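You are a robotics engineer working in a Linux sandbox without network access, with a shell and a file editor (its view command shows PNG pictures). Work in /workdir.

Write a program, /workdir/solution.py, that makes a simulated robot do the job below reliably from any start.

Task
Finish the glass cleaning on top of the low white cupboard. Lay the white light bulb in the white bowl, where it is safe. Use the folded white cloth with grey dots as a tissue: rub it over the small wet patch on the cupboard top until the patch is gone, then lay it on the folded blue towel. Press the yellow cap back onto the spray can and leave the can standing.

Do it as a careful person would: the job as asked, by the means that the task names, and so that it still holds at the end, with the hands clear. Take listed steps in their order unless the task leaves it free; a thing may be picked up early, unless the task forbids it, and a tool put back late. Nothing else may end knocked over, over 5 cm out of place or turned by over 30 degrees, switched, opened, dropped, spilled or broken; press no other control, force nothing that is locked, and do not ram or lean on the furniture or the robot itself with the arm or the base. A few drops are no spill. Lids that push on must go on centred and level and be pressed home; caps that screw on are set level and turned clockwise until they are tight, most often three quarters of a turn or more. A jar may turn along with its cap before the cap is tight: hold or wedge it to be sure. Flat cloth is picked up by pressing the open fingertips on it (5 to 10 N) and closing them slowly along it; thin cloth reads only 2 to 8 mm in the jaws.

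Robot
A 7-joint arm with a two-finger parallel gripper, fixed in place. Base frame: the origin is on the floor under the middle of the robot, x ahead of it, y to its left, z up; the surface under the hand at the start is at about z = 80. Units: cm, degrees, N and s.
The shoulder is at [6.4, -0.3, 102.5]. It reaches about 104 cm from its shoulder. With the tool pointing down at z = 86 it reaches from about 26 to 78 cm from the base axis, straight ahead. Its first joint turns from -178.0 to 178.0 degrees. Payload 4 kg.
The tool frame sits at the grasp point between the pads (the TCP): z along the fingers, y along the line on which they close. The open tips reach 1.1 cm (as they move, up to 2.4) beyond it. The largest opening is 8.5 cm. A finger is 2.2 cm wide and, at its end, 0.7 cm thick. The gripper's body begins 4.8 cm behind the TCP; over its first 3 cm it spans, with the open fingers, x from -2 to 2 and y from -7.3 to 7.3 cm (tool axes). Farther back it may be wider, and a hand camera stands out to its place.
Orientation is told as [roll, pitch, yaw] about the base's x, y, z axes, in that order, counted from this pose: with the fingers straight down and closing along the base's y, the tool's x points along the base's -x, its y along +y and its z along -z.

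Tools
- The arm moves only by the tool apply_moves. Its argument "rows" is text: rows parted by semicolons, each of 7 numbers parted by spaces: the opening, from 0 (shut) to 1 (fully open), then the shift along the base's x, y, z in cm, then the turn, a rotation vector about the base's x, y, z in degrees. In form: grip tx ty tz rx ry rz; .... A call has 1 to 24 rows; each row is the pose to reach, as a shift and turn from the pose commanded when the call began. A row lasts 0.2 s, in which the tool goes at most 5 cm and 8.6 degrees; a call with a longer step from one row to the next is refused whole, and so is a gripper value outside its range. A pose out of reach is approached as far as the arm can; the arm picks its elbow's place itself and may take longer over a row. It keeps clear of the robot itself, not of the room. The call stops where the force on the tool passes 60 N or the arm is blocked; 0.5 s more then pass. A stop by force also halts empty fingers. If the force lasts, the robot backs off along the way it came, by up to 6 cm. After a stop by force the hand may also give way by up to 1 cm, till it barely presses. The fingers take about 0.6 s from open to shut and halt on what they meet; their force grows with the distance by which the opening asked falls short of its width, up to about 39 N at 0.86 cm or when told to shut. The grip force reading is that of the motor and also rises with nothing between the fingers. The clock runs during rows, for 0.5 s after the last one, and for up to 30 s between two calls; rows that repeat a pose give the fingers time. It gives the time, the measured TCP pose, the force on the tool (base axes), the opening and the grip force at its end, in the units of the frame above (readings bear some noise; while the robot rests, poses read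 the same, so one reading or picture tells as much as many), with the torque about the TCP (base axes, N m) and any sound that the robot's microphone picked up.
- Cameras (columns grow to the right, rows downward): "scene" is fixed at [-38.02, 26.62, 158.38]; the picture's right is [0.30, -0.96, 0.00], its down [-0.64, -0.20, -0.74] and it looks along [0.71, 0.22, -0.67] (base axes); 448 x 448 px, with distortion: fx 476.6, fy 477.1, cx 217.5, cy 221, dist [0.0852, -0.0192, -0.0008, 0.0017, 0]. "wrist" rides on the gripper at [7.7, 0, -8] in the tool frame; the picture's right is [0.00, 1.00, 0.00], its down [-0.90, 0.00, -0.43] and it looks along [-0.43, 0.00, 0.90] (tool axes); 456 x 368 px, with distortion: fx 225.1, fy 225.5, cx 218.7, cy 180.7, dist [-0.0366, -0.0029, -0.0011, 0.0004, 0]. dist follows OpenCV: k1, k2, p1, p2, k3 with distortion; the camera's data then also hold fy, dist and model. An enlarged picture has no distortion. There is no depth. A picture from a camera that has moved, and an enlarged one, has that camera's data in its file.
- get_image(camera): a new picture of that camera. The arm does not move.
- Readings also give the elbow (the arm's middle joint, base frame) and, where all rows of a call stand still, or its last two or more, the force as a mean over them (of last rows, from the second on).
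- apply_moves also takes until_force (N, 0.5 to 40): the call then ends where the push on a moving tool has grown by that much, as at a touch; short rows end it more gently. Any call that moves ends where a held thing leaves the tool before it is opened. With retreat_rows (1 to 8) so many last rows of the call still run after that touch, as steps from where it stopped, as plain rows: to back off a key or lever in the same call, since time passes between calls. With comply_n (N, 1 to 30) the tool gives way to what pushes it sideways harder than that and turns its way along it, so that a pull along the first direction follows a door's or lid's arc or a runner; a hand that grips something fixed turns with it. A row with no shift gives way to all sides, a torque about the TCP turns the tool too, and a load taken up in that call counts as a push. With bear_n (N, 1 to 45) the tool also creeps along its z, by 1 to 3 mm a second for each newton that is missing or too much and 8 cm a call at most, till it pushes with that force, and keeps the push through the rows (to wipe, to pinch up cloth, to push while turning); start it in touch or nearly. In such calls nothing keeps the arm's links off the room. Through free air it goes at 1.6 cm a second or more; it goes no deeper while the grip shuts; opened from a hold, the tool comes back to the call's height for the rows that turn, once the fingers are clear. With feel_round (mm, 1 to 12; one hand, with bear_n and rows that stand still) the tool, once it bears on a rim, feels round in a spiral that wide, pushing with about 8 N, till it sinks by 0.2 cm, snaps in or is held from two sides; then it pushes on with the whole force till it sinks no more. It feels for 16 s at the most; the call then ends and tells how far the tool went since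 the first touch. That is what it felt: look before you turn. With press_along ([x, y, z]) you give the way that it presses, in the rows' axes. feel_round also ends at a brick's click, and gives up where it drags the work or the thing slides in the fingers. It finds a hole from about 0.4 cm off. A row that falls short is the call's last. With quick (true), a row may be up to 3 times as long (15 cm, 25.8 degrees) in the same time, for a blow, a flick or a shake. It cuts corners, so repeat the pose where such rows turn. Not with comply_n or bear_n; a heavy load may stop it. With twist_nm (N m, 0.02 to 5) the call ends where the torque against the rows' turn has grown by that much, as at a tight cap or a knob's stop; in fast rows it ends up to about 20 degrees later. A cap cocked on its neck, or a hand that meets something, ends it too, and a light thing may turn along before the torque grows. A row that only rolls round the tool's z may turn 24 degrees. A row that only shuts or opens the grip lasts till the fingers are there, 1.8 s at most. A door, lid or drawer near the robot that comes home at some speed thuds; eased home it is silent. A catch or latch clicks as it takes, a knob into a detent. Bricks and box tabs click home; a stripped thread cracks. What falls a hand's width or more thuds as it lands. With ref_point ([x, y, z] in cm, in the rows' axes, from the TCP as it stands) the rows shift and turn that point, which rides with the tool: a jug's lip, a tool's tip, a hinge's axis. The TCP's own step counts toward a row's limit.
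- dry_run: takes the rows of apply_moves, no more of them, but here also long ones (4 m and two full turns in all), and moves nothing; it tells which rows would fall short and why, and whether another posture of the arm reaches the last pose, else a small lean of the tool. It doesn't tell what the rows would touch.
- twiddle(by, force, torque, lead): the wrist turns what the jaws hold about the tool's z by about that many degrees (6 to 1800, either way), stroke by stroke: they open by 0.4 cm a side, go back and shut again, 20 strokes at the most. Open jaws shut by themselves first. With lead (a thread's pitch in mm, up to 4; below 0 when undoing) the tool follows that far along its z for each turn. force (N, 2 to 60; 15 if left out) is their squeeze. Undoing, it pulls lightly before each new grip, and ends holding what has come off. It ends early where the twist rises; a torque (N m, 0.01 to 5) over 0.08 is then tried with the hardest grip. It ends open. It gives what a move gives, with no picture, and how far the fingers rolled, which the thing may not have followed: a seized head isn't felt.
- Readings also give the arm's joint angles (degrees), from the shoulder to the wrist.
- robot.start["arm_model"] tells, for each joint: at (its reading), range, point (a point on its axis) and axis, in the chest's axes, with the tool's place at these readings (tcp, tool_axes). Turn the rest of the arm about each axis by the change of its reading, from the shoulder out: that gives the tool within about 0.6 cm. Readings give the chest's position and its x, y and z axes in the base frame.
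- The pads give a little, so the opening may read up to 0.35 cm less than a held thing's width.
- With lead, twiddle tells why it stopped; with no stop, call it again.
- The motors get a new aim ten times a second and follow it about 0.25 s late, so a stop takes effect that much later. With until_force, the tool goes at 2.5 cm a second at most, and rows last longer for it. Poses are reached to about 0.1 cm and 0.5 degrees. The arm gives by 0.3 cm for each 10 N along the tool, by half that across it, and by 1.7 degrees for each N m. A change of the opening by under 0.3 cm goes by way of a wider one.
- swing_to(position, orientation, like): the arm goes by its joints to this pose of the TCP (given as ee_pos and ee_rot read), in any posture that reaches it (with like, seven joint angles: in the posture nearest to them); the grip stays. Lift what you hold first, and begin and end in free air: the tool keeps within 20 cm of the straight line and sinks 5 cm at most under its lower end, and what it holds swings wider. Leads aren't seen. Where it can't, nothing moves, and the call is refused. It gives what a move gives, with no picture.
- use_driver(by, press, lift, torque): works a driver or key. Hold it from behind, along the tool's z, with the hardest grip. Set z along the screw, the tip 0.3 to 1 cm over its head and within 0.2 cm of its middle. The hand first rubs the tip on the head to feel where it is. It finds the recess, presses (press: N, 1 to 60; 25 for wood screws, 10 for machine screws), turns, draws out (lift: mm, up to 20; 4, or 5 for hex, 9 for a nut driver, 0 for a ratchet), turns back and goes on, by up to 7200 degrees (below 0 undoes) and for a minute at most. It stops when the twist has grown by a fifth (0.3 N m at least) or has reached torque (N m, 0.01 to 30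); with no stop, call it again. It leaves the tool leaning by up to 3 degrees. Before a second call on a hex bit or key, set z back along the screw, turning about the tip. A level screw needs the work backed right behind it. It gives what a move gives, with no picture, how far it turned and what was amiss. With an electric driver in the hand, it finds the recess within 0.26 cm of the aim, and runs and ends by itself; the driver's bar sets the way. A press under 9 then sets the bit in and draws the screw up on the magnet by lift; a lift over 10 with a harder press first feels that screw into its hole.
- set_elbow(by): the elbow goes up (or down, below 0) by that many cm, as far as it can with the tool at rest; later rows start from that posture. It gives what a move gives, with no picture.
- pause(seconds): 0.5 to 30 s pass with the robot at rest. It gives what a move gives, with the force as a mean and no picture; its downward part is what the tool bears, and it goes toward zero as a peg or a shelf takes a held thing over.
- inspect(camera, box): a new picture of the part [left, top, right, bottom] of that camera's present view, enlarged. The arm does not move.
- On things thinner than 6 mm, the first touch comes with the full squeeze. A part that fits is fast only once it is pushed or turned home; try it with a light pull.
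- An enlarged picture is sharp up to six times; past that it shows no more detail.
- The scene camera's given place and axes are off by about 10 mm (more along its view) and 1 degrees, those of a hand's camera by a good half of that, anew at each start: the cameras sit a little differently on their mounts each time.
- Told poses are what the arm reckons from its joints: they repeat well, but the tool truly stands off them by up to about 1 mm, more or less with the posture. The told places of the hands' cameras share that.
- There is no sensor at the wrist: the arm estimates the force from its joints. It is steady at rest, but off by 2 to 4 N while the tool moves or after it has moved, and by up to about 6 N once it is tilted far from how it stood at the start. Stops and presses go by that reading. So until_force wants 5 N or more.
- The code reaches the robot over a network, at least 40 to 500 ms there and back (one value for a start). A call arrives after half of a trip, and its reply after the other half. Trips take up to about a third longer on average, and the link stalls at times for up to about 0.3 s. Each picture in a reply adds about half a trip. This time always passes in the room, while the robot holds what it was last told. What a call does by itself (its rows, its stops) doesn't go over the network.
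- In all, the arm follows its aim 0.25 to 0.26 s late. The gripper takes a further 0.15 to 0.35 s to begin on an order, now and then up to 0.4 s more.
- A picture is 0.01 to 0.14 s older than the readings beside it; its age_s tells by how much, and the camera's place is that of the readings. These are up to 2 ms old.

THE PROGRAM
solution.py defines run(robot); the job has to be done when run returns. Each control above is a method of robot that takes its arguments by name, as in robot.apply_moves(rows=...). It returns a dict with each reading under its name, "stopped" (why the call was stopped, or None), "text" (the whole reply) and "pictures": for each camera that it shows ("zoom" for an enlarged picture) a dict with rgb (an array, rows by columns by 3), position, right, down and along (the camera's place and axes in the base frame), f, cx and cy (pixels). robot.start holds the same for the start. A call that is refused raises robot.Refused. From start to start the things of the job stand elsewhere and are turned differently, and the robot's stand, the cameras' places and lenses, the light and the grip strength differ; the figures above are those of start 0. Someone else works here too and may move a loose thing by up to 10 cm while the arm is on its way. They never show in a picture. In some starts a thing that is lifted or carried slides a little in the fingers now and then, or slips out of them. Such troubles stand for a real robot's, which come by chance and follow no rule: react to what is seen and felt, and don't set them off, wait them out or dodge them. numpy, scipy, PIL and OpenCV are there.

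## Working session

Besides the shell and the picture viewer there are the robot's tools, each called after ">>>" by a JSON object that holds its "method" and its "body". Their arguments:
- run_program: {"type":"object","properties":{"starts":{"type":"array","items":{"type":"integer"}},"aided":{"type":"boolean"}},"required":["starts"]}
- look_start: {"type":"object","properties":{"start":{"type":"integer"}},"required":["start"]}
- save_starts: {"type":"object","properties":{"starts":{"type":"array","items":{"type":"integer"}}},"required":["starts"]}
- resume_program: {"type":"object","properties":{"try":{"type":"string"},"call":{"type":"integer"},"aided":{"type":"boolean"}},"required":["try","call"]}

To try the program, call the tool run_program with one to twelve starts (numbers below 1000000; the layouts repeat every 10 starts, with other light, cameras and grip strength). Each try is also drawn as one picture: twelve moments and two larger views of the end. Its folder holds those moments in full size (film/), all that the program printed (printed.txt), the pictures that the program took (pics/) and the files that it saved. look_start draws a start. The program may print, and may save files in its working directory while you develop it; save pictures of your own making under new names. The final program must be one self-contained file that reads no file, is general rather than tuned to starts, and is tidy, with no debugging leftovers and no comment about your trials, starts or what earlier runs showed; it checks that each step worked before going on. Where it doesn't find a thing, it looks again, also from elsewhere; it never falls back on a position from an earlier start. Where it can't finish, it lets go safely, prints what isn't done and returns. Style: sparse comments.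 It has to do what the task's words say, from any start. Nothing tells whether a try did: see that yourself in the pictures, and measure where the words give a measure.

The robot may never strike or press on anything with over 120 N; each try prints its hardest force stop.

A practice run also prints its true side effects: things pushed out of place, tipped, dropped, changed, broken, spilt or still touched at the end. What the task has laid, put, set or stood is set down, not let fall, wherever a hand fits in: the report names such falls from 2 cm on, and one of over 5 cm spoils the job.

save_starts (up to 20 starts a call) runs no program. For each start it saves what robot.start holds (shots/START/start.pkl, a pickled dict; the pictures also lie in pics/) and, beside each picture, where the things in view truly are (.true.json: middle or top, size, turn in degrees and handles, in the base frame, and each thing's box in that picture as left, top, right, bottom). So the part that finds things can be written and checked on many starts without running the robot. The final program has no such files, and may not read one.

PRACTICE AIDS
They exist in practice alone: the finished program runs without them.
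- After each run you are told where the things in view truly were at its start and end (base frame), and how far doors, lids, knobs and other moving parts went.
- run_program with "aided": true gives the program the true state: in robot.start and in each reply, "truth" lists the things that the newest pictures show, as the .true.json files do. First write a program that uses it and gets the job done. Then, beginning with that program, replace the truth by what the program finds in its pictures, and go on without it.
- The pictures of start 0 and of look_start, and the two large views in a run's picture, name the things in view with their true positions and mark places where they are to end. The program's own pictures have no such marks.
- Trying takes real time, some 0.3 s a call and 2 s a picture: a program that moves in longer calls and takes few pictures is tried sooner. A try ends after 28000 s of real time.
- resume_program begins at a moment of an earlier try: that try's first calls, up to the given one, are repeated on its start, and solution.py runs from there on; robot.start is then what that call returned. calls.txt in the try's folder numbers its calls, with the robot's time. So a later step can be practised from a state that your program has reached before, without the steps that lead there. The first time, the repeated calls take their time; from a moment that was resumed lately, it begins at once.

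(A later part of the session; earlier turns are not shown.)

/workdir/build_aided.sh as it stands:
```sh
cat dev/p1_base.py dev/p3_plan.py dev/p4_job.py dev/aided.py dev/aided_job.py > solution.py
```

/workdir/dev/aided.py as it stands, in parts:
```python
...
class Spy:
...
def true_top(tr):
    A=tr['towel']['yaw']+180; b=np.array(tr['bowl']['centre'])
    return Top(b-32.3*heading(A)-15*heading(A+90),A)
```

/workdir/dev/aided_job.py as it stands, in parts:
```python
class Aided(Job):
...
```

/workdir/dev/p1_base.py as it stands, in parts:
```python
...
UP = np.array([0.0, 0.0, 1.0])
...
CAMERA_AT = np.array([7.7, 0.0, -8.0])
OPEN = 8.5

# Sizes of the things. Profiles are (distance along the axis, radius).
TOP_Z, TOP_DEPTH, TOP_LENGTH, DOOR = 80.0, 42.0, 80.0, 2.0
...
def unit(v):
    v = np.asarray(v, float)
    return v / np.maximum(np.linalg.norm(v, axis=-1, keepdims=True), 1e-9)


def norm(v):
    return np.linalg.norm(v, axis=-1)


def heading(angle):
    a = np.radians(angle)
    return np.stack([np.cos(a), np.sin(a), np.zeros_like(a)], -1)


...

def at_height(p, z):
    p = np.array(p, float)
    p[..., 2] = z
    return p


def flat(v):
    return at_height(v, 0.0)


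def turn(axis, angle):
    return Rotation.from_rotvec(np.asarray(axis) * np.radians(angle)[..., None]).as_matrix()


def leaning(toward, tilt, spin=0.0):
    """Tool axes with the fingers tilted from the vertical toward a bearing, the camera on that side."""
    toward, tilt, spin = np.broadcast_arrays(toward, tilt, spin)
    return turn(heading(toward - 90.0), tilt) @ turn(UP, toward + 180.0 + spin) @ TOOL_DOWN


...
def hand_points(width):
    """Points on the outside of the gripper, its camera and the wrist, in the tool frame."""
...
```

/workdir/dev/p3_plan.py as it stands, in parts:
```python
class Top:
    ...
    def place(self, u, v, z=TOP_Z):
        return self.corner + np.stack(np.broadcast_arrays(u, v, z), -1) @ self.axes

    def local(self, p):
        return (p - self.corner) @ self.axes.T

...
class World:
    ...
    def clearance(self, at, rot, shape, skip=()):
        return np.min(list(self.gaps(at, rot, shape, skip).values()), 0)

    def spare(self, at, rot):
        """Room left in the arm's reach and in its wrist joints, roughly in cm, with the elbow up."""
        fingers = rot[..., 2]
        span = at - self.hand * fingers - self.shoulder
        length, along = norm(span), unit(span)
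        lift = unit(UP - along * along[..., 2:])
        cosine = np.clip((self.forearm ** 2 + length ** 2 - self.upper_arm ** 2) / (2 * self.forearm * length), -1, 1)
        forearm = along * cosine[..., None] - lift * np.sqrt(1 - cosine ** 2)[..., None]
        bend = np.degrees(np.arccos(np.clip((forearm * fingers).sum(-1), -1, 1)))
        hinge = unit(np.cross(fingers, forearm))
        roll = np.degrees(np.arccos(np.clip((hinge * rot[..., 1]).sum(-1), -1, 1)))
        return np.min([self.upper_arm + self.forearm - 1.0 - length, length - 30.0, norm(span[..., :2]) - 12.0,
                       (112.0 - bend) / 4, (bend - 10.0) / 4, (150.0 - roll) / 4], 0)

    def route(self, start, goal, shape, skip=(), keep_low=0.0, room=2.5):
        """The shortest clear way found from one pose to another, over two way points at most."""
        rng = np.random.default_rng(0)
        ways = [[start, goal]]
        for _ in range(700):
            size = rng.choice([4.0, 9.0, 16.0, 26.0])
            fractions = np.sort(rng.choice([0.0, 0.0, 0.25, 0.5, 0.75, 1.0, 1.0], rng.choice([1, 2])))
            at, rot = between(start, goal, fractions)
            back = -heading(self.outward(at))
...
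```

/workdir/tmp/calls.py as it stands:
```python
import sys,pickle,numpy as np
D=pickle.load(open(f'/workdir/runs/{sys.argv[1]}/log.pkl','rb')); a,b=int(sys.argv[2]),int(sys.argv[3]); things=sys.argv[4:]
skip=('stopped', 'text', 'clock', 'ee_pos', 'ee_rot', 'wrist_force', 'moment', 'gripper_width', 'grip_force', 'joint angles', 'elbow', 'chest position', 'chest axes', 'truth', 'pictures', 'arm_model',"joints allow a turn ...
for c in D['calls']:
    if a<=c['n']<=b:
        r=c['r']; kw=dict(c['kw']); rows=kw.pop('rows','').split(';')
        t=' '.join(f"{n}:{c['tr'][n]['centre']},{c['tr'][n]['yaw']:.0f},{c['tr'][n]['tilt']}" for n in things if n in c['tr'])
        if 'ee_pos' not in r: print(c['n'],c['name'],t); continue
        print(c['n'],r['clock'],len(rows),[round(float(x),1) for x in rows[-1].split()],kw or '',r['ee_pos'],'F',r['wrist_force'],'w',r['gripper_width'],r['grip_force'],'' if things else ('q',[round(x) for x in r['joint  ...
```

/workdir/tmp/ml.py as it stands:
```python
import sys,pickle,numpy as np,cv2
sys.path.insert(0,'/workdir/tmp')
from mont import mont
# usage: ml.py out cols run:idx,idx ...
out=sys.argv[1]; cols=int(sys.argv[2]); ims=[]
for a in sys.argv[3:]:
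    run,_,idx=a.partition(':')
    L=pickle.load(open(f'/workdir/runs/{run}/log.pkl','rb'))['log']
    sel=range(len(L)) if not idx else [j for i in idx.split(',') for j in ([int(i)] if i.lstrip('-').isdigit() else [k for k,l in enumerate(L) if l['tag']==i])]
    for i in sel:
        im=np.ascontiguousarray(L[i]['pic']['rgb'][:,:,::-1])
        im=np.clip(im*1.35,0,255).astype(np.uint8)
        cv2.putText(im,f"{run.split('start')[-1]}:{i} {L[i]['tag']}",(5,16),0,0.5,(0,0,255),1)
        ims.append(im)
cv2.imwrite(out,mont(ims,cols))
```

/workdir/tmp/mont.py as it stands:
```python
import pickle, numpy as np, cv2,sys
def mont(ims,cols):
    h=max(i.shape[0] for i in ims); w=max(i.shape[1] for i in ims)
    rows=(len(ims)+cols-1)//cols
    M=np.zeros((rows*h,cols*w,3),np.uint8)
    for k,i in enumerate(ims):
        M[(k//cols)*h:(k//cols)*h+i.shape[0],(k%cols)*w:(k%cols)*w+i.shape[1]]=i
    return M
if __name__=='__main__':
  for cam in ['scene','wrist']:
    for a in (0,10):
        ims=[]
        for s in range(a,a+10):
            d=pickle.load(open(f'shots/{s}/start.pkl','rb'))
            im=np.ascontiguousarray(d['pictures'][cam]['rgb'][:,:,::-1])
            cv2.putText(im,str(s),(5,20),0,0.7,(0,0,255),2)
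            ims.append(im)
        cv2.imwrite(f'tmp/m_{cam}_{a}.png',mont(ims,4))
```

```bash
cd /workdir && head -c 700 runs/015_start6/printed.txt; echo
python3 - <<'E'
import re
p='dev/p1_base.py'; s=open(p).read()
s=s.replace("OPEN = 8.5\n","OPEN = 8.5\nMAST, MAST_HEAD = np.array([-7.0, 17.5, 0.0]), np.array([-4.0, 17.5, 153.0])\n")
open(p,'w').write(s)
p='dev/p3_plan.py'; s=open(p).read()
a=s.index("    def spare("); b=s.index("    def route(")
s=s[:a]+'''    def spare(self, at, rot):
        """Room left, roughly in cm, in the arm's reach, in its wrist joints and from the mast, with the elbow up."""
        fingers = rot[..., 2]
        wrist = at - self.hand * fingers
        length, along = norm(wrist - self.shoulder), unit(wrist - self.shoulder)
        lift = unit(UP - along * along[..., 2:])
        cosine = np.clip((self.forearm ** 2 + length ** 2 - self.upper_arm ** 2) / (2 * self.forearm * length), -1, 1)
        forearm = along * cosine[..., None] - lift * np.sqrt(1 - cosine ** 2)[..., None]
        elbow, hinge = wrist - self.forearm * forearm, unit(np.cross(fingers, forearm))
        twist, bend, roll = angle(hinge, np.cross(along, lift)), angle(forearm, fingers), angle(hinge, rot[..., 1])
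        links = np.array([a + part * (b - a) for a, b in ((self.shoulder, elbow), (elbow, wrist), (wrist, at))
                          for part in (0.25, 0.5, 0.75, 1.0)])
        head = np.maximum(np.abs(links - MAST_HEAD) - [0.0, 4.5, 0.0], 0)
        return np.min([self.upper_arm + self.forearm - 1.0 - length, length - 28.0,
                       norm(flat(wrist - self.shoulder)) - 15.0,
                       norm(flat(links - MAST)).min(0) - 9.5, norm(head).min(0) - 13.5,
                       (112.0 - bend) / 4, (bend - 10.0) / 4, (150.0 - roll) / 4, (140.0 - twist) / 4], 0)

'''+s[b:]
open(p,'w').write(s)
p='dev/p1_base.py'; s=open(p).read()
s=s.replace('''def at_height(''','''def angle(a, b):
    return np.degrees(np.arccos(np.clip((unit(a) * unit(b)).sum(-1), -1, 1)))


def at_height(''')
s=s.replace('''def heading(angle):
    a = np.radians(angle)''','''def heading(degrees):
    a = np.radians(degrees)''').replace('''def turn(axis, angle):
    return Rotation.from_rotvec(np.asarray(axis) * np.radians(angle)[..., None]).as_matrix()''','''def turn(axis, degrees):
    return Rotation.from_rotvec(np.asarray(axis) * np.radians(degrees)[..., None]).as_matrix()''')
open(p,'w').write(s)
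E
sh build_aided.sh; cat > tmp/t2.py <<'E'
import pickle,json,time
exec(open('solution.py').read())
from types import SimpleNamespace as NS
np.set_printoptions(linewidth=200,suppress=True)
for s in range(20):
    st=pickle.load(open(f'shots/{s}/start.pkl','rb')); st['truth']=json.load(open(f'shots/{s}/pics/000_scene.true.json'))['things']
    r=Spy(NS(start=st,Refused=Exception)); job=Aided(r); job.world.top=top=true_top(r.tr)
    pic=st['pictures']['scene']; aim=pic['position']+pic['along']*(80-pic['position'][2])/pic['along'][2]
    print(s,'scene aim',top.local(aim).round(0))
    if s not in (0,1,3,4,9): continue
    for tilt in (82,):
      for spin in (90,-90):
        print(' tilt',tilt,'spin',spin)
        for v in (50,54,58,62,66,70):
            sw=np.arange(-45,76,15.); rot=leaning(top.angle+sw,tilt,spin); at=top.place(-3.0+0*sw,v,81.3)
            sp=np.min([job.world.spare(at+d,rot) for d in (0*UP,-6*top.axes[0],20*UP+10*top.axes[0])],0)
            cl=job.world.clearance(at,rot,hand_points(7.0))
            print('  v',v,sp.round(1),cl.round(1) if v==62 else '')
E
python3 tmp/t2.py
```

```text
0 0 7 [(7.07, 83.61, 7.0, 82.1, ''), (5.51, 84.02, 7.2, 82.6, ''), (4.14, 84.31, 0.9, 82.1, 'S'), (2.81, 84.4, 7.9, 82.1, ''), (1.41, 84.46, 6.4, 82.1, ''), (0.0, 84.43, 6.8, 82.1, '')] after lift 0.0 {'name': 'folded cleaning cloth', 'centre': [22.2, 52.4, 81.0], 'size': [16.1, 16.8, 2.0], 'yaw': 96.0, 'tilt': 0, 'foot_top_z': [79.9, 82.1]}
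90 0 7 [(6.99, 83.65, 3.0, 82.1, 'S'), (5.55, 84.0, 7.5, 82.1, ''), (4.14, 84.25, 5.9, 82.1, ''), (2.89, 84.39, 7.2, 83.8, ''), (1.37, 84.45, 6.7, 82.1, ''), (0.0, 84.42, 7.7, 82.1, '')] after lift 0.0 {'name': 'folded cleaning cloth', 'centre': [22.2, 53.3, 81.0], 'size': [16.1, 16.8, 2.0], 'yaw': 96.0, 'tilt': 0, 'foot_top_z': [79.9, 82.1]}
0 2.7 7 [(7
0 scene aim [36. 29. 80.]
 tilt 82 spin 90
  v 50 [ -6.9  -8.2  -7.5  -6.9  -6.7  -9.8 -11.  -13.1  -7.4] 
  v 54 [ -7.1  -7.9  -8.5  -6.6  -6.8  -6.6  -9.6 -12.7  -6.8] 
  v 58 [-7.2 -6.9 -9.2 -7.5 -6.6 -5.3 -9.  -8.7 -5.5] 
  v 62 [-7.3 -5.7 -8.1 -8.4 -6.5 -5.3 -8.2 -9.3 -3.7] [1.4 1.5 1.6 1.9 1.6 1.5 1.4 1.5 0.5]
  v 66 [-7.3 -5.9 -6.8 -8.8 -7.5 -5.2 -7.5 -9.1 -4.4] 
  v 70 [-7.9 -6.4 -5.5 -7.9 -8.6 -6.  -7.2 -8.2 -6.3] 
 tilt 82 spin -90
  v 50 [ -6.9  -8.2  -7.5  -6.9  -6.7  -9.8 -11.  -13.1  -7.4] 
  v 54 [ -7.1  -7.9  -8.5  -6.6  -6.8  -6.6  -9.6 -12.7  -6.8] 
  v 58 [-7.2 -6.9 -9.2 -7.5 -6.6 -5.3 -9.  -8.7 -5.5] 
  v 62 [-7.3 -5.7 -8.1 -8.4 -6.5 -5.3 -8.2 -9.3 -3.7] [ 1.4  1.5  1.6  1.9  1.6  1.5  1.4  0.9 -0.8]
  v 66 [-7.3 -5.9 -6.8 -8.8 -7.5 -5.2 -7.5 -9.1 -4.4] 
  v 70 [-7.9 -6.4 -5.5 -7.9 -8.6 -6.  -7.2 -8.2 -6.3] 
1 scene aim [16. 47. 80.]
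 tilt 82 spin 90
  v 50 [-7.3 -6.8 -6.1 -5.8 -7.4 -6.8 -9.9 -8.2 -4.1] 
  v 54 [-7.6 -6.9 -6.9 -5.7 -6.6 -7.4 -7.4 -8.3 -3.6] 
  v 58 [-7.9 -7.  -7.3 -6.5 -6.3 -7.7 -9.2 -7.1 -2.5] 
  v 62 [ -8.1  -7.2  -7.1  -7.4  -6.1  -7.3  -9.3 -10.   -0.8] [1.4 1.5 1.6 1.9 1.6 1.5 1.4 1.5 0.5]
  v 66 [-8.2 -7.3 -6.3 -7.8 -6.1 -7.1 -7.9 -8.6 -2.2] 
  v 70 [-8.3 -7.4 -6.4 -7.4 -6.9 -6.9 -7.1 -9.4 -4. ] 
 tilt 82 spin -90
  v 50 [-7.3 -6.8 -6.1 -5.8 -7.4 -6.8 -9.9 -8.2 -4.1] 
  v 54 [-7.6 -6.9 -6.9 -5.7 -6.6 -7.4 -7.4 -8.3 -3.6] 
  v 58 [-7.9 -7.  -7.3 -6.5 -6.3 -7.7 -9.2 -7.1 -2.5] 
  v 62 [ -8.1  -7.2  -7.1  -7.4  -6.1  -7.3  -9.3 -10.   -0.8] [ 1.4  1.5  1.6  1.9  1.6  1.5  1.4  0.9 -0.8]
  v 66 [-8.2 -7.3 -6.3 -7.8 -6.1 -7.1 -7.9 -8.6 -2.2] 
  v 70 [-8.3 -7.4 -6.4 -7.4 -6.9 -6.9 -7.1 -9.4 -4. ] 
2 scene aim [19. 58. 80.]
3 scene aim [27. 28. 80.]
 tilt 82 spin 90
  v 50 [-7.6 -6.9 -7.2 -5.8 -6.4 -7.6 -7.9 -8.  -3.3] 
  v 54 [-7.9 -7.  -7.5 -6.8 -6.2 -7.5 -9.6 -8.  -2. ] 
  v 58 [-8.1 -7.1 -7.  -7.6 -6.  -7.2 -9.4 -9.6 -0.5] 
  v 62 [-8.1 -7.2 -6.2 -7.9 -6.4 -7.  -7.7 -8.4 -2.7] [1.4 1.5 1.6 1.9 1.6 1.5 1.4 1.5 0.5]
  v 66 [-8.7 -7.3 -6.3 -7.3 -7.2 -6.8 -7.  -9.6 -4.3] 
  v 70 [-8.  -7.5 -6.4 -6.3 -7.5 -6.7 -6.7 -9.5 -5.6] 
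 tilt 82 spin -90
  v 50 [-7.6 -6.9 -7.2 -5.8 -6.4 -7.6 -7.9 -8.  -3.3] 
  v 54 [-7.9 -7.  -7.5 -6.8 -6.2 -7.5 -9.6 -8.  -2. ] 
  v 58 [-8.1 -7.1 -7.  -7.6 -6.  -7.2 -9.4 -9.6 -0.5] 
  v 62 [-8.1 -7.2 -6.2 -7.9 -6.4 -7.  -7.7 -8.4 -2.7] [ 1.4  1.5  1.6  1.9  1.6  1.5  1.4  0.9 -0.8]
  v 66 [-8.7 -7.3 -6.3 -7.3 -7.2 -6.8 -7.  -9.6 -4.3] 
  v 70 [-8.  -7.5 -6.4 -6.3 -7.5 -6.7 -6.7 -9.5 -5.6] 
4 scene aim [19. 56. 80.]
 tilt 82 spin 90
  v 50 [  1.8   0.3  -1.8  -3.7  -5.3 -10.2 -12.3 -15.8  -8.5] 
  v 54 [  0.9   0.6  -1.3  -2.9  -4.1  -6.5  -9.6 -11.4  -7.7] 
  v 58 [ 0.   0.9 -0.9 -2.3 -3.1 -3.1 -7.3 -8.9 -6.3] 
  v 62 [-1.3  1.1 -0.5 -1.7 -2.4 -2.1 -5.9 -8.8 -4.9] [1.4 1.5 1.6 1.9 1.6 1.5 1.4 1.5 0.5]
  v 66 [-3.1  0.8 -0.2 -1.3 -1.8 -1.3 -4.8 -7.7 -6. ] 
  v 70 [-5.4 -0.4  0.1 -0.9 -1.3 -0.8 -3.9 -8.3 -7.6] 
 tilt 82 spin -90
  v 50 [  1.8   0.3  -1.8  -3.7  -5.3 -10.2 -12.3 -15.8  -8.5] 
  v 54 [  0.9   0.6  -1.3  -2.9  -4.1  -6.5  -9.6 -11.4  -7.7] 
  v 58 [ 0.   0.9 -0.9 -2.3 -3.1 -3.1 -7.3 -8.9 -6.3] 
  v 62 [-1.3  1.1 -0.5 -1.7 -2.4 -2.1 -5.9 -8.8 -4.9] [ 1.4  1.5  1.6  1.9  1.6  1.5  1.4  0.9 -0.8]
  v 66 [-3.1  0.8 -0.2 -1.3 -1.8 -1.3 -4.8 -7.7 -6. ] 
  v 70 [-6.8 -0.4  0.1 -0.9 -1.3 -0.8 -3.9 -8.3 -7.6] 
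5 scene aim [15. 48. 80.]
6 scene aim [34. 30. 80.]
7 scene aim [45. 23. 80.]
8 scene aim [25. 47. 80.]
9 scene aim [21. 56. 80.]
 tilt 82 spin 90
  v 50 [  3.3   2.2   0.1  -1.8  -7.4 -11.5 -12.7  -9.6  -5.4] 
  v 54 [  2.5   2.4   0.5  -1.1  -3.8  -8.6 -10.9  -9.3  -5.7] 
  v 58 [  1.7   2.6   0.8  -0.5  -1.1  -5.4  -7.9 -10.6  -5.2] 
  v 62 [ 0.9  2.7  1.1  0.  -0.4 -2.  -9.9 -9.3 -4.1] [1.4 1.5 1.6 1.9 1.6 1.5 1.4 1.5 0.5]
  v 66 [-0.2  2.8  1.4  0.4  0.1 -0.7 -8.6 -8.2 -2.4] 
  v 70 [-1.8  1.9  1.6  0.7  0.5  0.3 -7.3 -8.9 -2.7] 
 tilt 82 spin -90
  v 50 [  3.3   2.2   0.1  -1.8  -7.4 -11.5 -12.7  -9.6  -5.4] 
  v 54 [  2.5   2.4   0.5  -1.1  -3.8  -8.6 -10.9  -9.3  -5.7] 
  v 58 [  1.7   2.6   0.8  -0.5  -1.1  -5.4  -7.9 -10.6  -5.2] 
  v 62 [ 0.9  2.7  1.1  0.  -0.4 -2.  -9.9 -9.3 -4.1] [ 1.4  1.5  1.6  1.9  1.6  1.5  1.4  0.9 -0.8]
  v 66 [-0.2  2.8  1.4  0.4  0.1 -0.7 -8.6 -8.2 -2.4] 
  v 70 [-1.8  1.7  1.6  0.7  0.5  0.3 -7.3 -8.9 -2.7] 
10 scene aim [31. 30. 80.]
11 scene aim [47. 21. 80.]
12 scene aim [24. 51. 80.]
13 scene aim [20. 54. 80.]
14 scene aim [21. 61. 80.]
15 scene aim [20. 58. 80.]
16 scene aim [23. 62. 80.]
17 scene aim [20. 51. 80.]
18 scene aim [34. 33. 80.]
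19 scene aim [13. 54. 80.]
```

```bash
cd /workdir && cat > tmp/t3.py <<'E'
import pickle,json,time
exec(open('solution.py').read())
from types import SimpleNamespace as NS
np.set_printoptions(linewidth=220,suppress=True)
def terms(self, at, rot, sw):
    fingers = rot[..., 2]
    wrist = at - self.hand * fingers
    length, along = norm(wrist - self.shoulder), unit(wrist - self.shoulder)
    lift = unit(UP - along * along[..., 2:])
    lift = lift*np.cos(np.radians(sw))+np.cross(along,lift)*np.sin(np.radians(sw))
    cosine = np.clip((self.forearm ** 2 + length ** 2 - self.upper_arm ** 2) / (2 * self.forearm * length), -1, 1)
    forearm = along * cosine[..., None] - lift * np.sqrt(1 - cosine ** 2)[..., None]
    elbow, hinge = wrist - self.forearm * forearm, unit(np.cross(fingers, forearm))
    twist, bend, roll = angle(hinge, np.cross(along, lift)), angle(forearm, fingers), angle(hinge, rot[..., 1])
    links = np.array([a + part * (b - a) for a, b in ((self.shoulder, elbow), (elbow, wrist), (wrist, at)) for part in (0.25, 0.5, 0.75, 1.0)])
    return dict(len=length,col=norm(flat(wrist-self.shoulder)),mast=norm(flat(links-MAST)).min(0),bend=bend,roll=roll,twist=twist,ez=elbow[...,2])
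for s in (0,1,3,4,9):
    st=pickle.load(open(f'shots/{s}/start.pkl','rb')); st['truth']=json.load(open(f'shots/{s}/pics/000_scene.true.json'))['things']
    r=Spy(NS(start=st,Refused=Exception)); job=Aided(r); job.world.top=top=true_top(r.tr)
    print('layout',s,'shoulder',top.local(job.world.shoulder).round(1))
    for v in (58,66):
      for sw,tilt in ((60,82),(75,82),(75,70),(85,70),(60,65)):
        rot=leaning(top.angle+sw,tilt,90.); at=top.place(-3.0,v,81.3)
        print('  v',v,'swing',sw,'tilt',tilt,' | '.join(' '.join(f'{k} {float(x):.0f}' for k,x in terms(job.world,at,rot,f).items() if f==0 or k in('bend','twist','roll','ez')) for f in (0,30,60)))
E
python3 tmp/t3.py
```

```text
layout 0 shoulder [-28.6  19.2 102.5]
  v 58 swing 60 tilt 82 len 23 col 16 mast 12 bend 137 roll 78 twist 165 ez 103 | bend 124 roll 42 twist 147 ez 100 | bend 106 roll 16 twist 140 ez 93
  v 58 swing 75 tilt 82 len 26 col 20 mast 17 bend 111 roll 57 twist 128 ez 108 | bend 87 roll 38 twist 127 ez 105 | bend 64 roll 18 twist 134 ez 96
  v 58 swing 75 tilt 70 len 24 col 21 mast 17 bend 96 roll 66 twist 139 ez 117 | bend 78 roll 43 twist 145 ez 114 | bend 63 roll 15 twist 159 ez 104
  v 58 swing 85 tilt 70 len 27 col 25 mast 19 bend 82 roll 69 twist 123 ez 121 | bend 58 roll 50 twist 131 ez 117 | bend 39 roll 18 twist 153 ez 106
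  v 58 swing 60 tilt 65 len 20 col 19 mast 11 bend 105 roll 84 twist 172 ez 118 | bend 101 roll 55 twist 174 ez 115 | bend 99 roll 26 twist 178 ez 105
  v 66 swing 60 tilt 82 len 28 col 23 mast 7 bend 118 roll 92 twist 177 ez 111 | bend 115 roll 58 twist 168 ez 108 | bend 106 roll 28 twist 156 ez 98
  v 66 swing 75 tilt 82 len 30 col 25 mast 14 bend 109 roll 74 twist 148 ez 113 | bend 91 roll 49 twist 142 ez 109 | bend 72 roll 25 twist 143 ez 100
  v 66 swing 75 tilt 70 len 28 col 26 mast 13 bend 89 roll 80 twist 153 ez 121 | bend 76 roll 52 twist 156 ez 117 | bend 66 roll 22 twist 166 ez 107
  v 66 swing 85 tilt 70 len 31 col 29 mast 16 bend 80 roll 79 twist 135 ez 122 | bend 60 roll 56 twist 141 ez 118 | bend 44 roll 23 twist 159 ez 108
  v 66 swing 60 tilt 65 len 27 col 25 mast 8 bend 85 roll 91 twist 177 ez 124 | bend 87 roll 61 twist 174 ez 120 | bend 91 roll 31 twist 172 ez 109
layout 1 shoulder [-33.8  19.2 102.5]
  v 58 swing 60 tilt 82 len 26 col 20 mast 16 bend 123 roll 72 twist 154 ez 108 | bend 107 roll 44 twist 144 ez 105 | bend 89 roll 20 twist 142 ez 96
  v 58 swing 75 tilt 82 len 30 col 25 mast 19 bend 101 roll 65 twist 126 ez 113 | bend 76 roll 48 twist 125 ez 109 | bend 53 roll 27 twist 132 ez 100
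  v 58 swing 75 tilt 70 len 28 col 26 mast 19 bend 85 roll 72 twist 134 ez 121 | bend 65 roll 50 twist 140 ez 117 | bend 49 roll 19 twist 157 ez 106
  v 58 swing 85 tilt 70 len 32 col 30 mast 20 bend 76 roll 78 twist 118 ez 122 | bend 50 roll 61 twist 122 ez 119 | bend 27 roll 28 twist 146 ez 108
  v 58 swing 60 tilt 65 len 24 col 22 mast 15 bend 93 roll 81 twist 163 ez 122 | bend 85 roll 52 twist 168 ez 118 | bend 81 roll 23 twist 177 ez 107
  v 66 swing 60 tilt 82 len 31 col 25 mast 11 bend 111 roll 86 twist 172 ez 113 | bend 104 roll 56 twist 161 ez 110 | bend 92 roll 28 twist 154 ez 100
  v 66 swing 75 tilt 82 len 33 col 29 mast 16 bend 99 roll 77 twist 142 ez 115 | bend 80 roll 54 twist 137 ez 111 | bend 60 roll 30 twist 141 ez 101
  v 66 swing 75 tilt 70 len 32 col 30 mast 15 bend 81 roll 82 twist 146 ez 122 | bend 65 roll 56 twist 150 ez 119 | bend 53 roll 24 twist 164 ez 108
  v 66 swing 85 tilt 70 len 35 col 33 mast 17 bend 74 roll 85 twist 129 ez 123 | bend 51 roll 63 twist 133 ez 119 | bend 33 roll 28 twist 154 ez 108
  v 66 swing 60 tilt 65 len 29 col 28 mast 11 bend 79 roll 88 twist 174 ez 125 | bend 77 roll 58 twist 179 ez 121 | bend 78 roll 27 twist 175 ez 110
layout 3 shoulder [-33.8  14.2 102.5]
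  v 58 swing 60 tilt 82 len 29 col 23 mast 12 bend 116 roll 83 twist 167 ez 111 | bend 106 roll 52 twist 155 ez 108 | bend 92 roll 25 twist 150 ez 99
  v 58 swing 75 tilt 82 len 32 col 27 mast 18 bend 101 roll 73 twist 136 ez 114 | bend 79 roll 52 twist 133 ez 110 | bend 58 roll 29 twist 138 ez 101
  v 58 swing 75 tilt 70 len 30 col 28 mast 17 bend 83 roll 79 twist 142 ez 122 | bend 65 roll 54 twist 147 ez 118 | bend 52 roll 22 twist 162 ez 107
  v 58 swing 85 tilt 70 len 34 col 32 mast 18 bend 75 roll 82 twist 125 ez 123 | bend 51 roll 62 twist 129 ez 119 | bend 31 roll 28 twist 151 ez 108
  v 58 swing 60 tilt 65 len 27 col 26 mast 12 bend 84 roll 86 twist 170 ez 124 | bend 80 roll 56 twist 175 ez 120 | bend 79 roll 26 twist 178 ez 109
  v 66 swing 60 tilt 82 len 34 col 30 mast 9 bend 101 roll 89 twist 178 ez 115 | bend 98 roll 60 twist 168 ez 112 | bend 90 roll 31 twist 161 ez 102
  v 66 swing 75 tilt 82 len 36 col 32 mast 14 bend 95 roll 83 twist 149 ez 116 | bend 78 roll 58 twist 144 ez 112 | bend 61 roll 33 twist 146 ez 103
  v 66 swing 75 tilt 70 len 35 col 33 mast 13 bend 75 roll 87 twist 151 ez 123 | bend 62 roll 59 twist 156 ez 119 | bend 53 roll 25 twist 168 ez 108
  v 66 swing 85 tilt 70 len 38 col 36 mast 15 bend 70 roll 90 twist 134 ez 123 | bend 50 roll 66 twist 138 ez 119 | bend 34 roll 29 twist 158 ez 109
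  v 66 swing 60 tilt 65 len 33 col 32 mast 9 bend 70 roll 90 twist 179 ez 126 | bend 71 roll 58 twist 175 ez 122 | bend 75 roll 28 twist 171 ez 111
layout 4 shoulder [-26.6  18.6 102.5]
  v 58 swing 60 tilt 82 len 23 col 15 mast 21 bend 140 roll 86 twist 176 ez 102 | bend 131 roll 45 twist 151 ez 99 | bend 114 roll 16 twist 141 ez 92
  v 58 swing 75 tilt 82 len 25 col 18 mast 25 bend 116 roll 55 twist 131 ez 107 | bend 93 roll 36 twist 129 ez 104 | bend 71 roll 16 twist 135 ez 95
  v 58 swing 75 tilt 70 len 22 col 20 mast 25 bend 102 roll 65 twist 142 ez 116 | bend 84 roll 41 twist 147 ez 112 | bend 71 roll 14 twist 159 ez 102
  v 58 swing 85 tilt 70 len 26 col 23 mast 26 bend 86 roll 66 twist 126 ez 120 | bend 63 roll 46 twist 134 ez 116 | bend 45 roll 16 twist 154 ez 105
  v 58 swing 60 tilt 65 len 20 col 18 mast 21 bend 108 roll 88 twist 178 ez 117 | bend 107 roll 58 twist 178 ez 114 | bend 107 roll 29 twist 179 ez 104
  v 66 swing 60 tilt 82 len 28 col 22 mast 19 bend 118 roll 96 twist 171 ez 111 | bend 119 roll 61 twist 172 ez 107 | bend 111 roll 29 twist 158 ez 98
  v 66 swing 75 tilt 82 len 29 col 24 mast 23 bend 112 roll 75 twist 152 ez 112 | bend 96 roll 49 twist 144 ez 108 | bend 78 roll 24 twist 145 ez 99
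  v 66 swing 75 tilt 70 len 27 col 25 mast 22 bend 92 roll 80 twist 157 ez 121 | bend 81 roll 52 twist 159 ez 117 | bend 72 roll 23 twist 167 ez 106
  v 66 swing 85 tilt 70 len 30 col 28 mast 24 bend 83 roll 78 twist 139 ez 122 | bend 64 roll 54 twist 144 ez 118 | bend 50 roll 22 twist 160 ez 107
  v 66 swing 60 tilt 65 len 26 col 25 mast 19 bend 86 roll 93 twist 173 ez 124 | bend 90 roll 63 twist 171 ez 120 | bend 95 roll 33 twist 170 ez 109
layout 9 shoulder [-31.5  23.8 102.5]
  v 58 swing 60 tilt 82 len 23 col 15 mast 26 bend 131 roll 56 twist 139 ez 102 | bend 110 roll 31 twist 132 ez 99 | bend 88 roll 11 twist 134 ez 92
  v 58 swing 75 tilt 82 len 27 col 21 mast 28 bend 101 roll 54 twist 117 ez 110 | bend 74 roll 41 twist 118 ez 106 | bend 49 roll 22 twist 128 ez 97
  v 58 swing 75 tilt 70 len 24 col 22 mast 27 bend 89 roll 62 twist 127 ez 118 | bend 66 roll 43 twist 135 ez 114 | bend 48 roll 14 twist 155 ez 104
  v 58 swing 85 tilt 70 len 29 col 27 mast 28 bend 77 roll 70 twist 112 ez 121 | bend 50 roll 55 twist 118 ez 117 | bend 26 roll 23 twist 144 ez 107
  v 58 swing 60 tilt 65 len 19 col 18 mast 25 bend 106 roll 72 twist 156 ez 117 | bend 95 roll 45 twist 161 ez 113 | bend 88 roll 18 twist 171 ez 103
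  v 66 swing 60 tilt 82 len 27 col 21 mast 22 bend 123 roll 82 twist 168 ez 109 | bend 113 roll 50 twist 154 ez 106 | bend 98 roll 23 twist 148 ez 97
  v 66 swing 75 tilt 82 len 29 col 24 mast 25 bend 105 roll 68 twist 135 ez 112 | bend 83 roll 47 twist 132 ez 109 | bend 62 roll 25 twist 137 ez 99
  v 66 swing 75 tilt 70 len 27 col 25 mast 25 bend 88 roll 75 twist 142 ez 121 | bend 71 roll 50 twist 147 ez 117 | bend 57 roll 20 twist 161 ez 106
  v 66 swing 85 tilt 70 len 31 col 29 mast 26 bend 78 roll 77 twist 126 ez 122 | bend 54 roll 57 twist 131 ez 118 | bend 35 roll 24 twist 152 ez 108
  v 66 swing 60 tilt 65 len 24 col 23 mast 22 bend 91 roll 86 twist 172 ez 123 | bend 88 roll 56 twist 176 ez 119 | bend 87 roll 27 twist 179 ez 108
```

```bash
cd /workdir && python3 -c "
import pickle
for r in ('009_start6','010_start6','011_start6'):
    L=pickle.load(open(f'runs/{r}/log.pkl','rb'))['log']
    print(r,[(i,l['tag']) for i,l in enumerate(L)])
"; python3 tmp/calls.py 014_start27 84 94 cloth | cut -c1-260; python3 tmp/ml.py tmp/a.png 4 010_start6 009_start6
```

```text
009_start6 [(0, 'edge'), (1, 'edge'), (2, 'front'), (3, 'front'), (4, 'in'), (5, 'shut'), (6, 'shut'), (7, 'lift'), (8, 'over'), (9, 'over'), (10, 'down'), (11, 'open'), (12, 'back')]
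010_start6 [(0, ''), (1, 'up'), (2, 'up'), (3, 'turn'), (4, 'turn'), (5, 'pitch'), (6, 'pitch'), (7, 'pitch'), (8, 'pitch')]
011_start6 [(0, 'pre'), (1, 'shut'), (2, 'shut'), (3, 'lift'), (4, 'lift'), (5, 'over'), (6, 'over'), (7, 'touch'), (8, 'pressed'), (9, 'end'), (10, 'end')]
84 162.3 5 [1.0, 4.3, 4.3, 0.0, -0.2, 0.4, 0.1]  [1.9, 44.67, 81.27] F [-0.2, -1.2, 1.4] w 8.53 0.1    cloth:[8.9, 51.7, 80.8],-70,0
85 163.8 5 [1.0, 1.3, 1.4, 0.0, -0.0, -0.3, 0.1] {'until_force': 8.0} [3.23, 46.02, 81.31] F [0.3, -1.2, 1.5] w 8.53 0.0    cloth:[8.9, 51.7, 80.8],-70,0
86 166.4 4 [0.0, 0.0, 0.0, 0.0, 0.0, 0.0, 0.0]  [3.22, 46.07, 81.47] F [0.4, -0.7, 4.3] w 2.2 41.4    cloth:[9.0, 51.8, 81.3],-70,0
87 170.0 15 [0.0, 4.2, 4.2, 20.0, 0.0, 0.0, 0.0]  [7.5, 50.29, 101.35] F [0.7, -0.6, 0.9] w 2.08 41.5    cloth:[12.2, 54.6, 97.0],-70,17
88 174.1 16 [0.0, 28.5, -17.2, 0.2, -0.6, 10.5, -79.7]  [35.93, 33.03, 101.57] F [1.3, -1.0, 0.6] w 2.04 41.5    cloth:[38.9, 32.4, 94.9],-149,74
89 get_image cloth:[38.9, 32.4, 94.9],-149,74
90 178.0 16 [0.0, -5.7, 4.1, -12.0, -0.2, 0.2, -0.1]  [30.24, 37.07, 89.62] F [1.4, -0.5, 1.2] w 2.04 41.7    cloth:[35.7, 34.0, 89.0],-149,32
91 179.9 10 [0.0, 0.0, 0.0, -2.5, 0.4, -0.0, -0.2] {'until_force': 5.0} [30.23, 37.11, 88.46] F [2.0, -0.6, 2.8] w 2.04 41.8  stopped in row 7: the force on the tool chang  cloth:[36.7, 32.9, 87.6],-149,17
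92 180.9 2 [0.4, 0.0, 0.0, 1.0, 0.0, 0.0, 0.0]  [30.22, 37.11, 89.44] F [1.8, 0.0, 0.7] w 3.6 0.4    cloth:[36.8, 32.5, 88.1],-149,0
93 183.3 9 [0.4, -6.6, 4.6, 0.0, 0.0, 0.0, 0.0]  [23.71, 41.65, 89.39] F [1.1, -0.9, 2.3] w 3.6 0.0    cloth:[36.5, 32.8, 86.5],-149,0
94 186.7 12 [1.0, 7.3, -15.4, 14.1, 58.1, 44.5, 5.8]  [31.05, 26.31, 103.5] F [1.2, 1.5, -0.6] w 8.53 0.1    cloth:[36.5, 32.8, 86.5],-149,0
```

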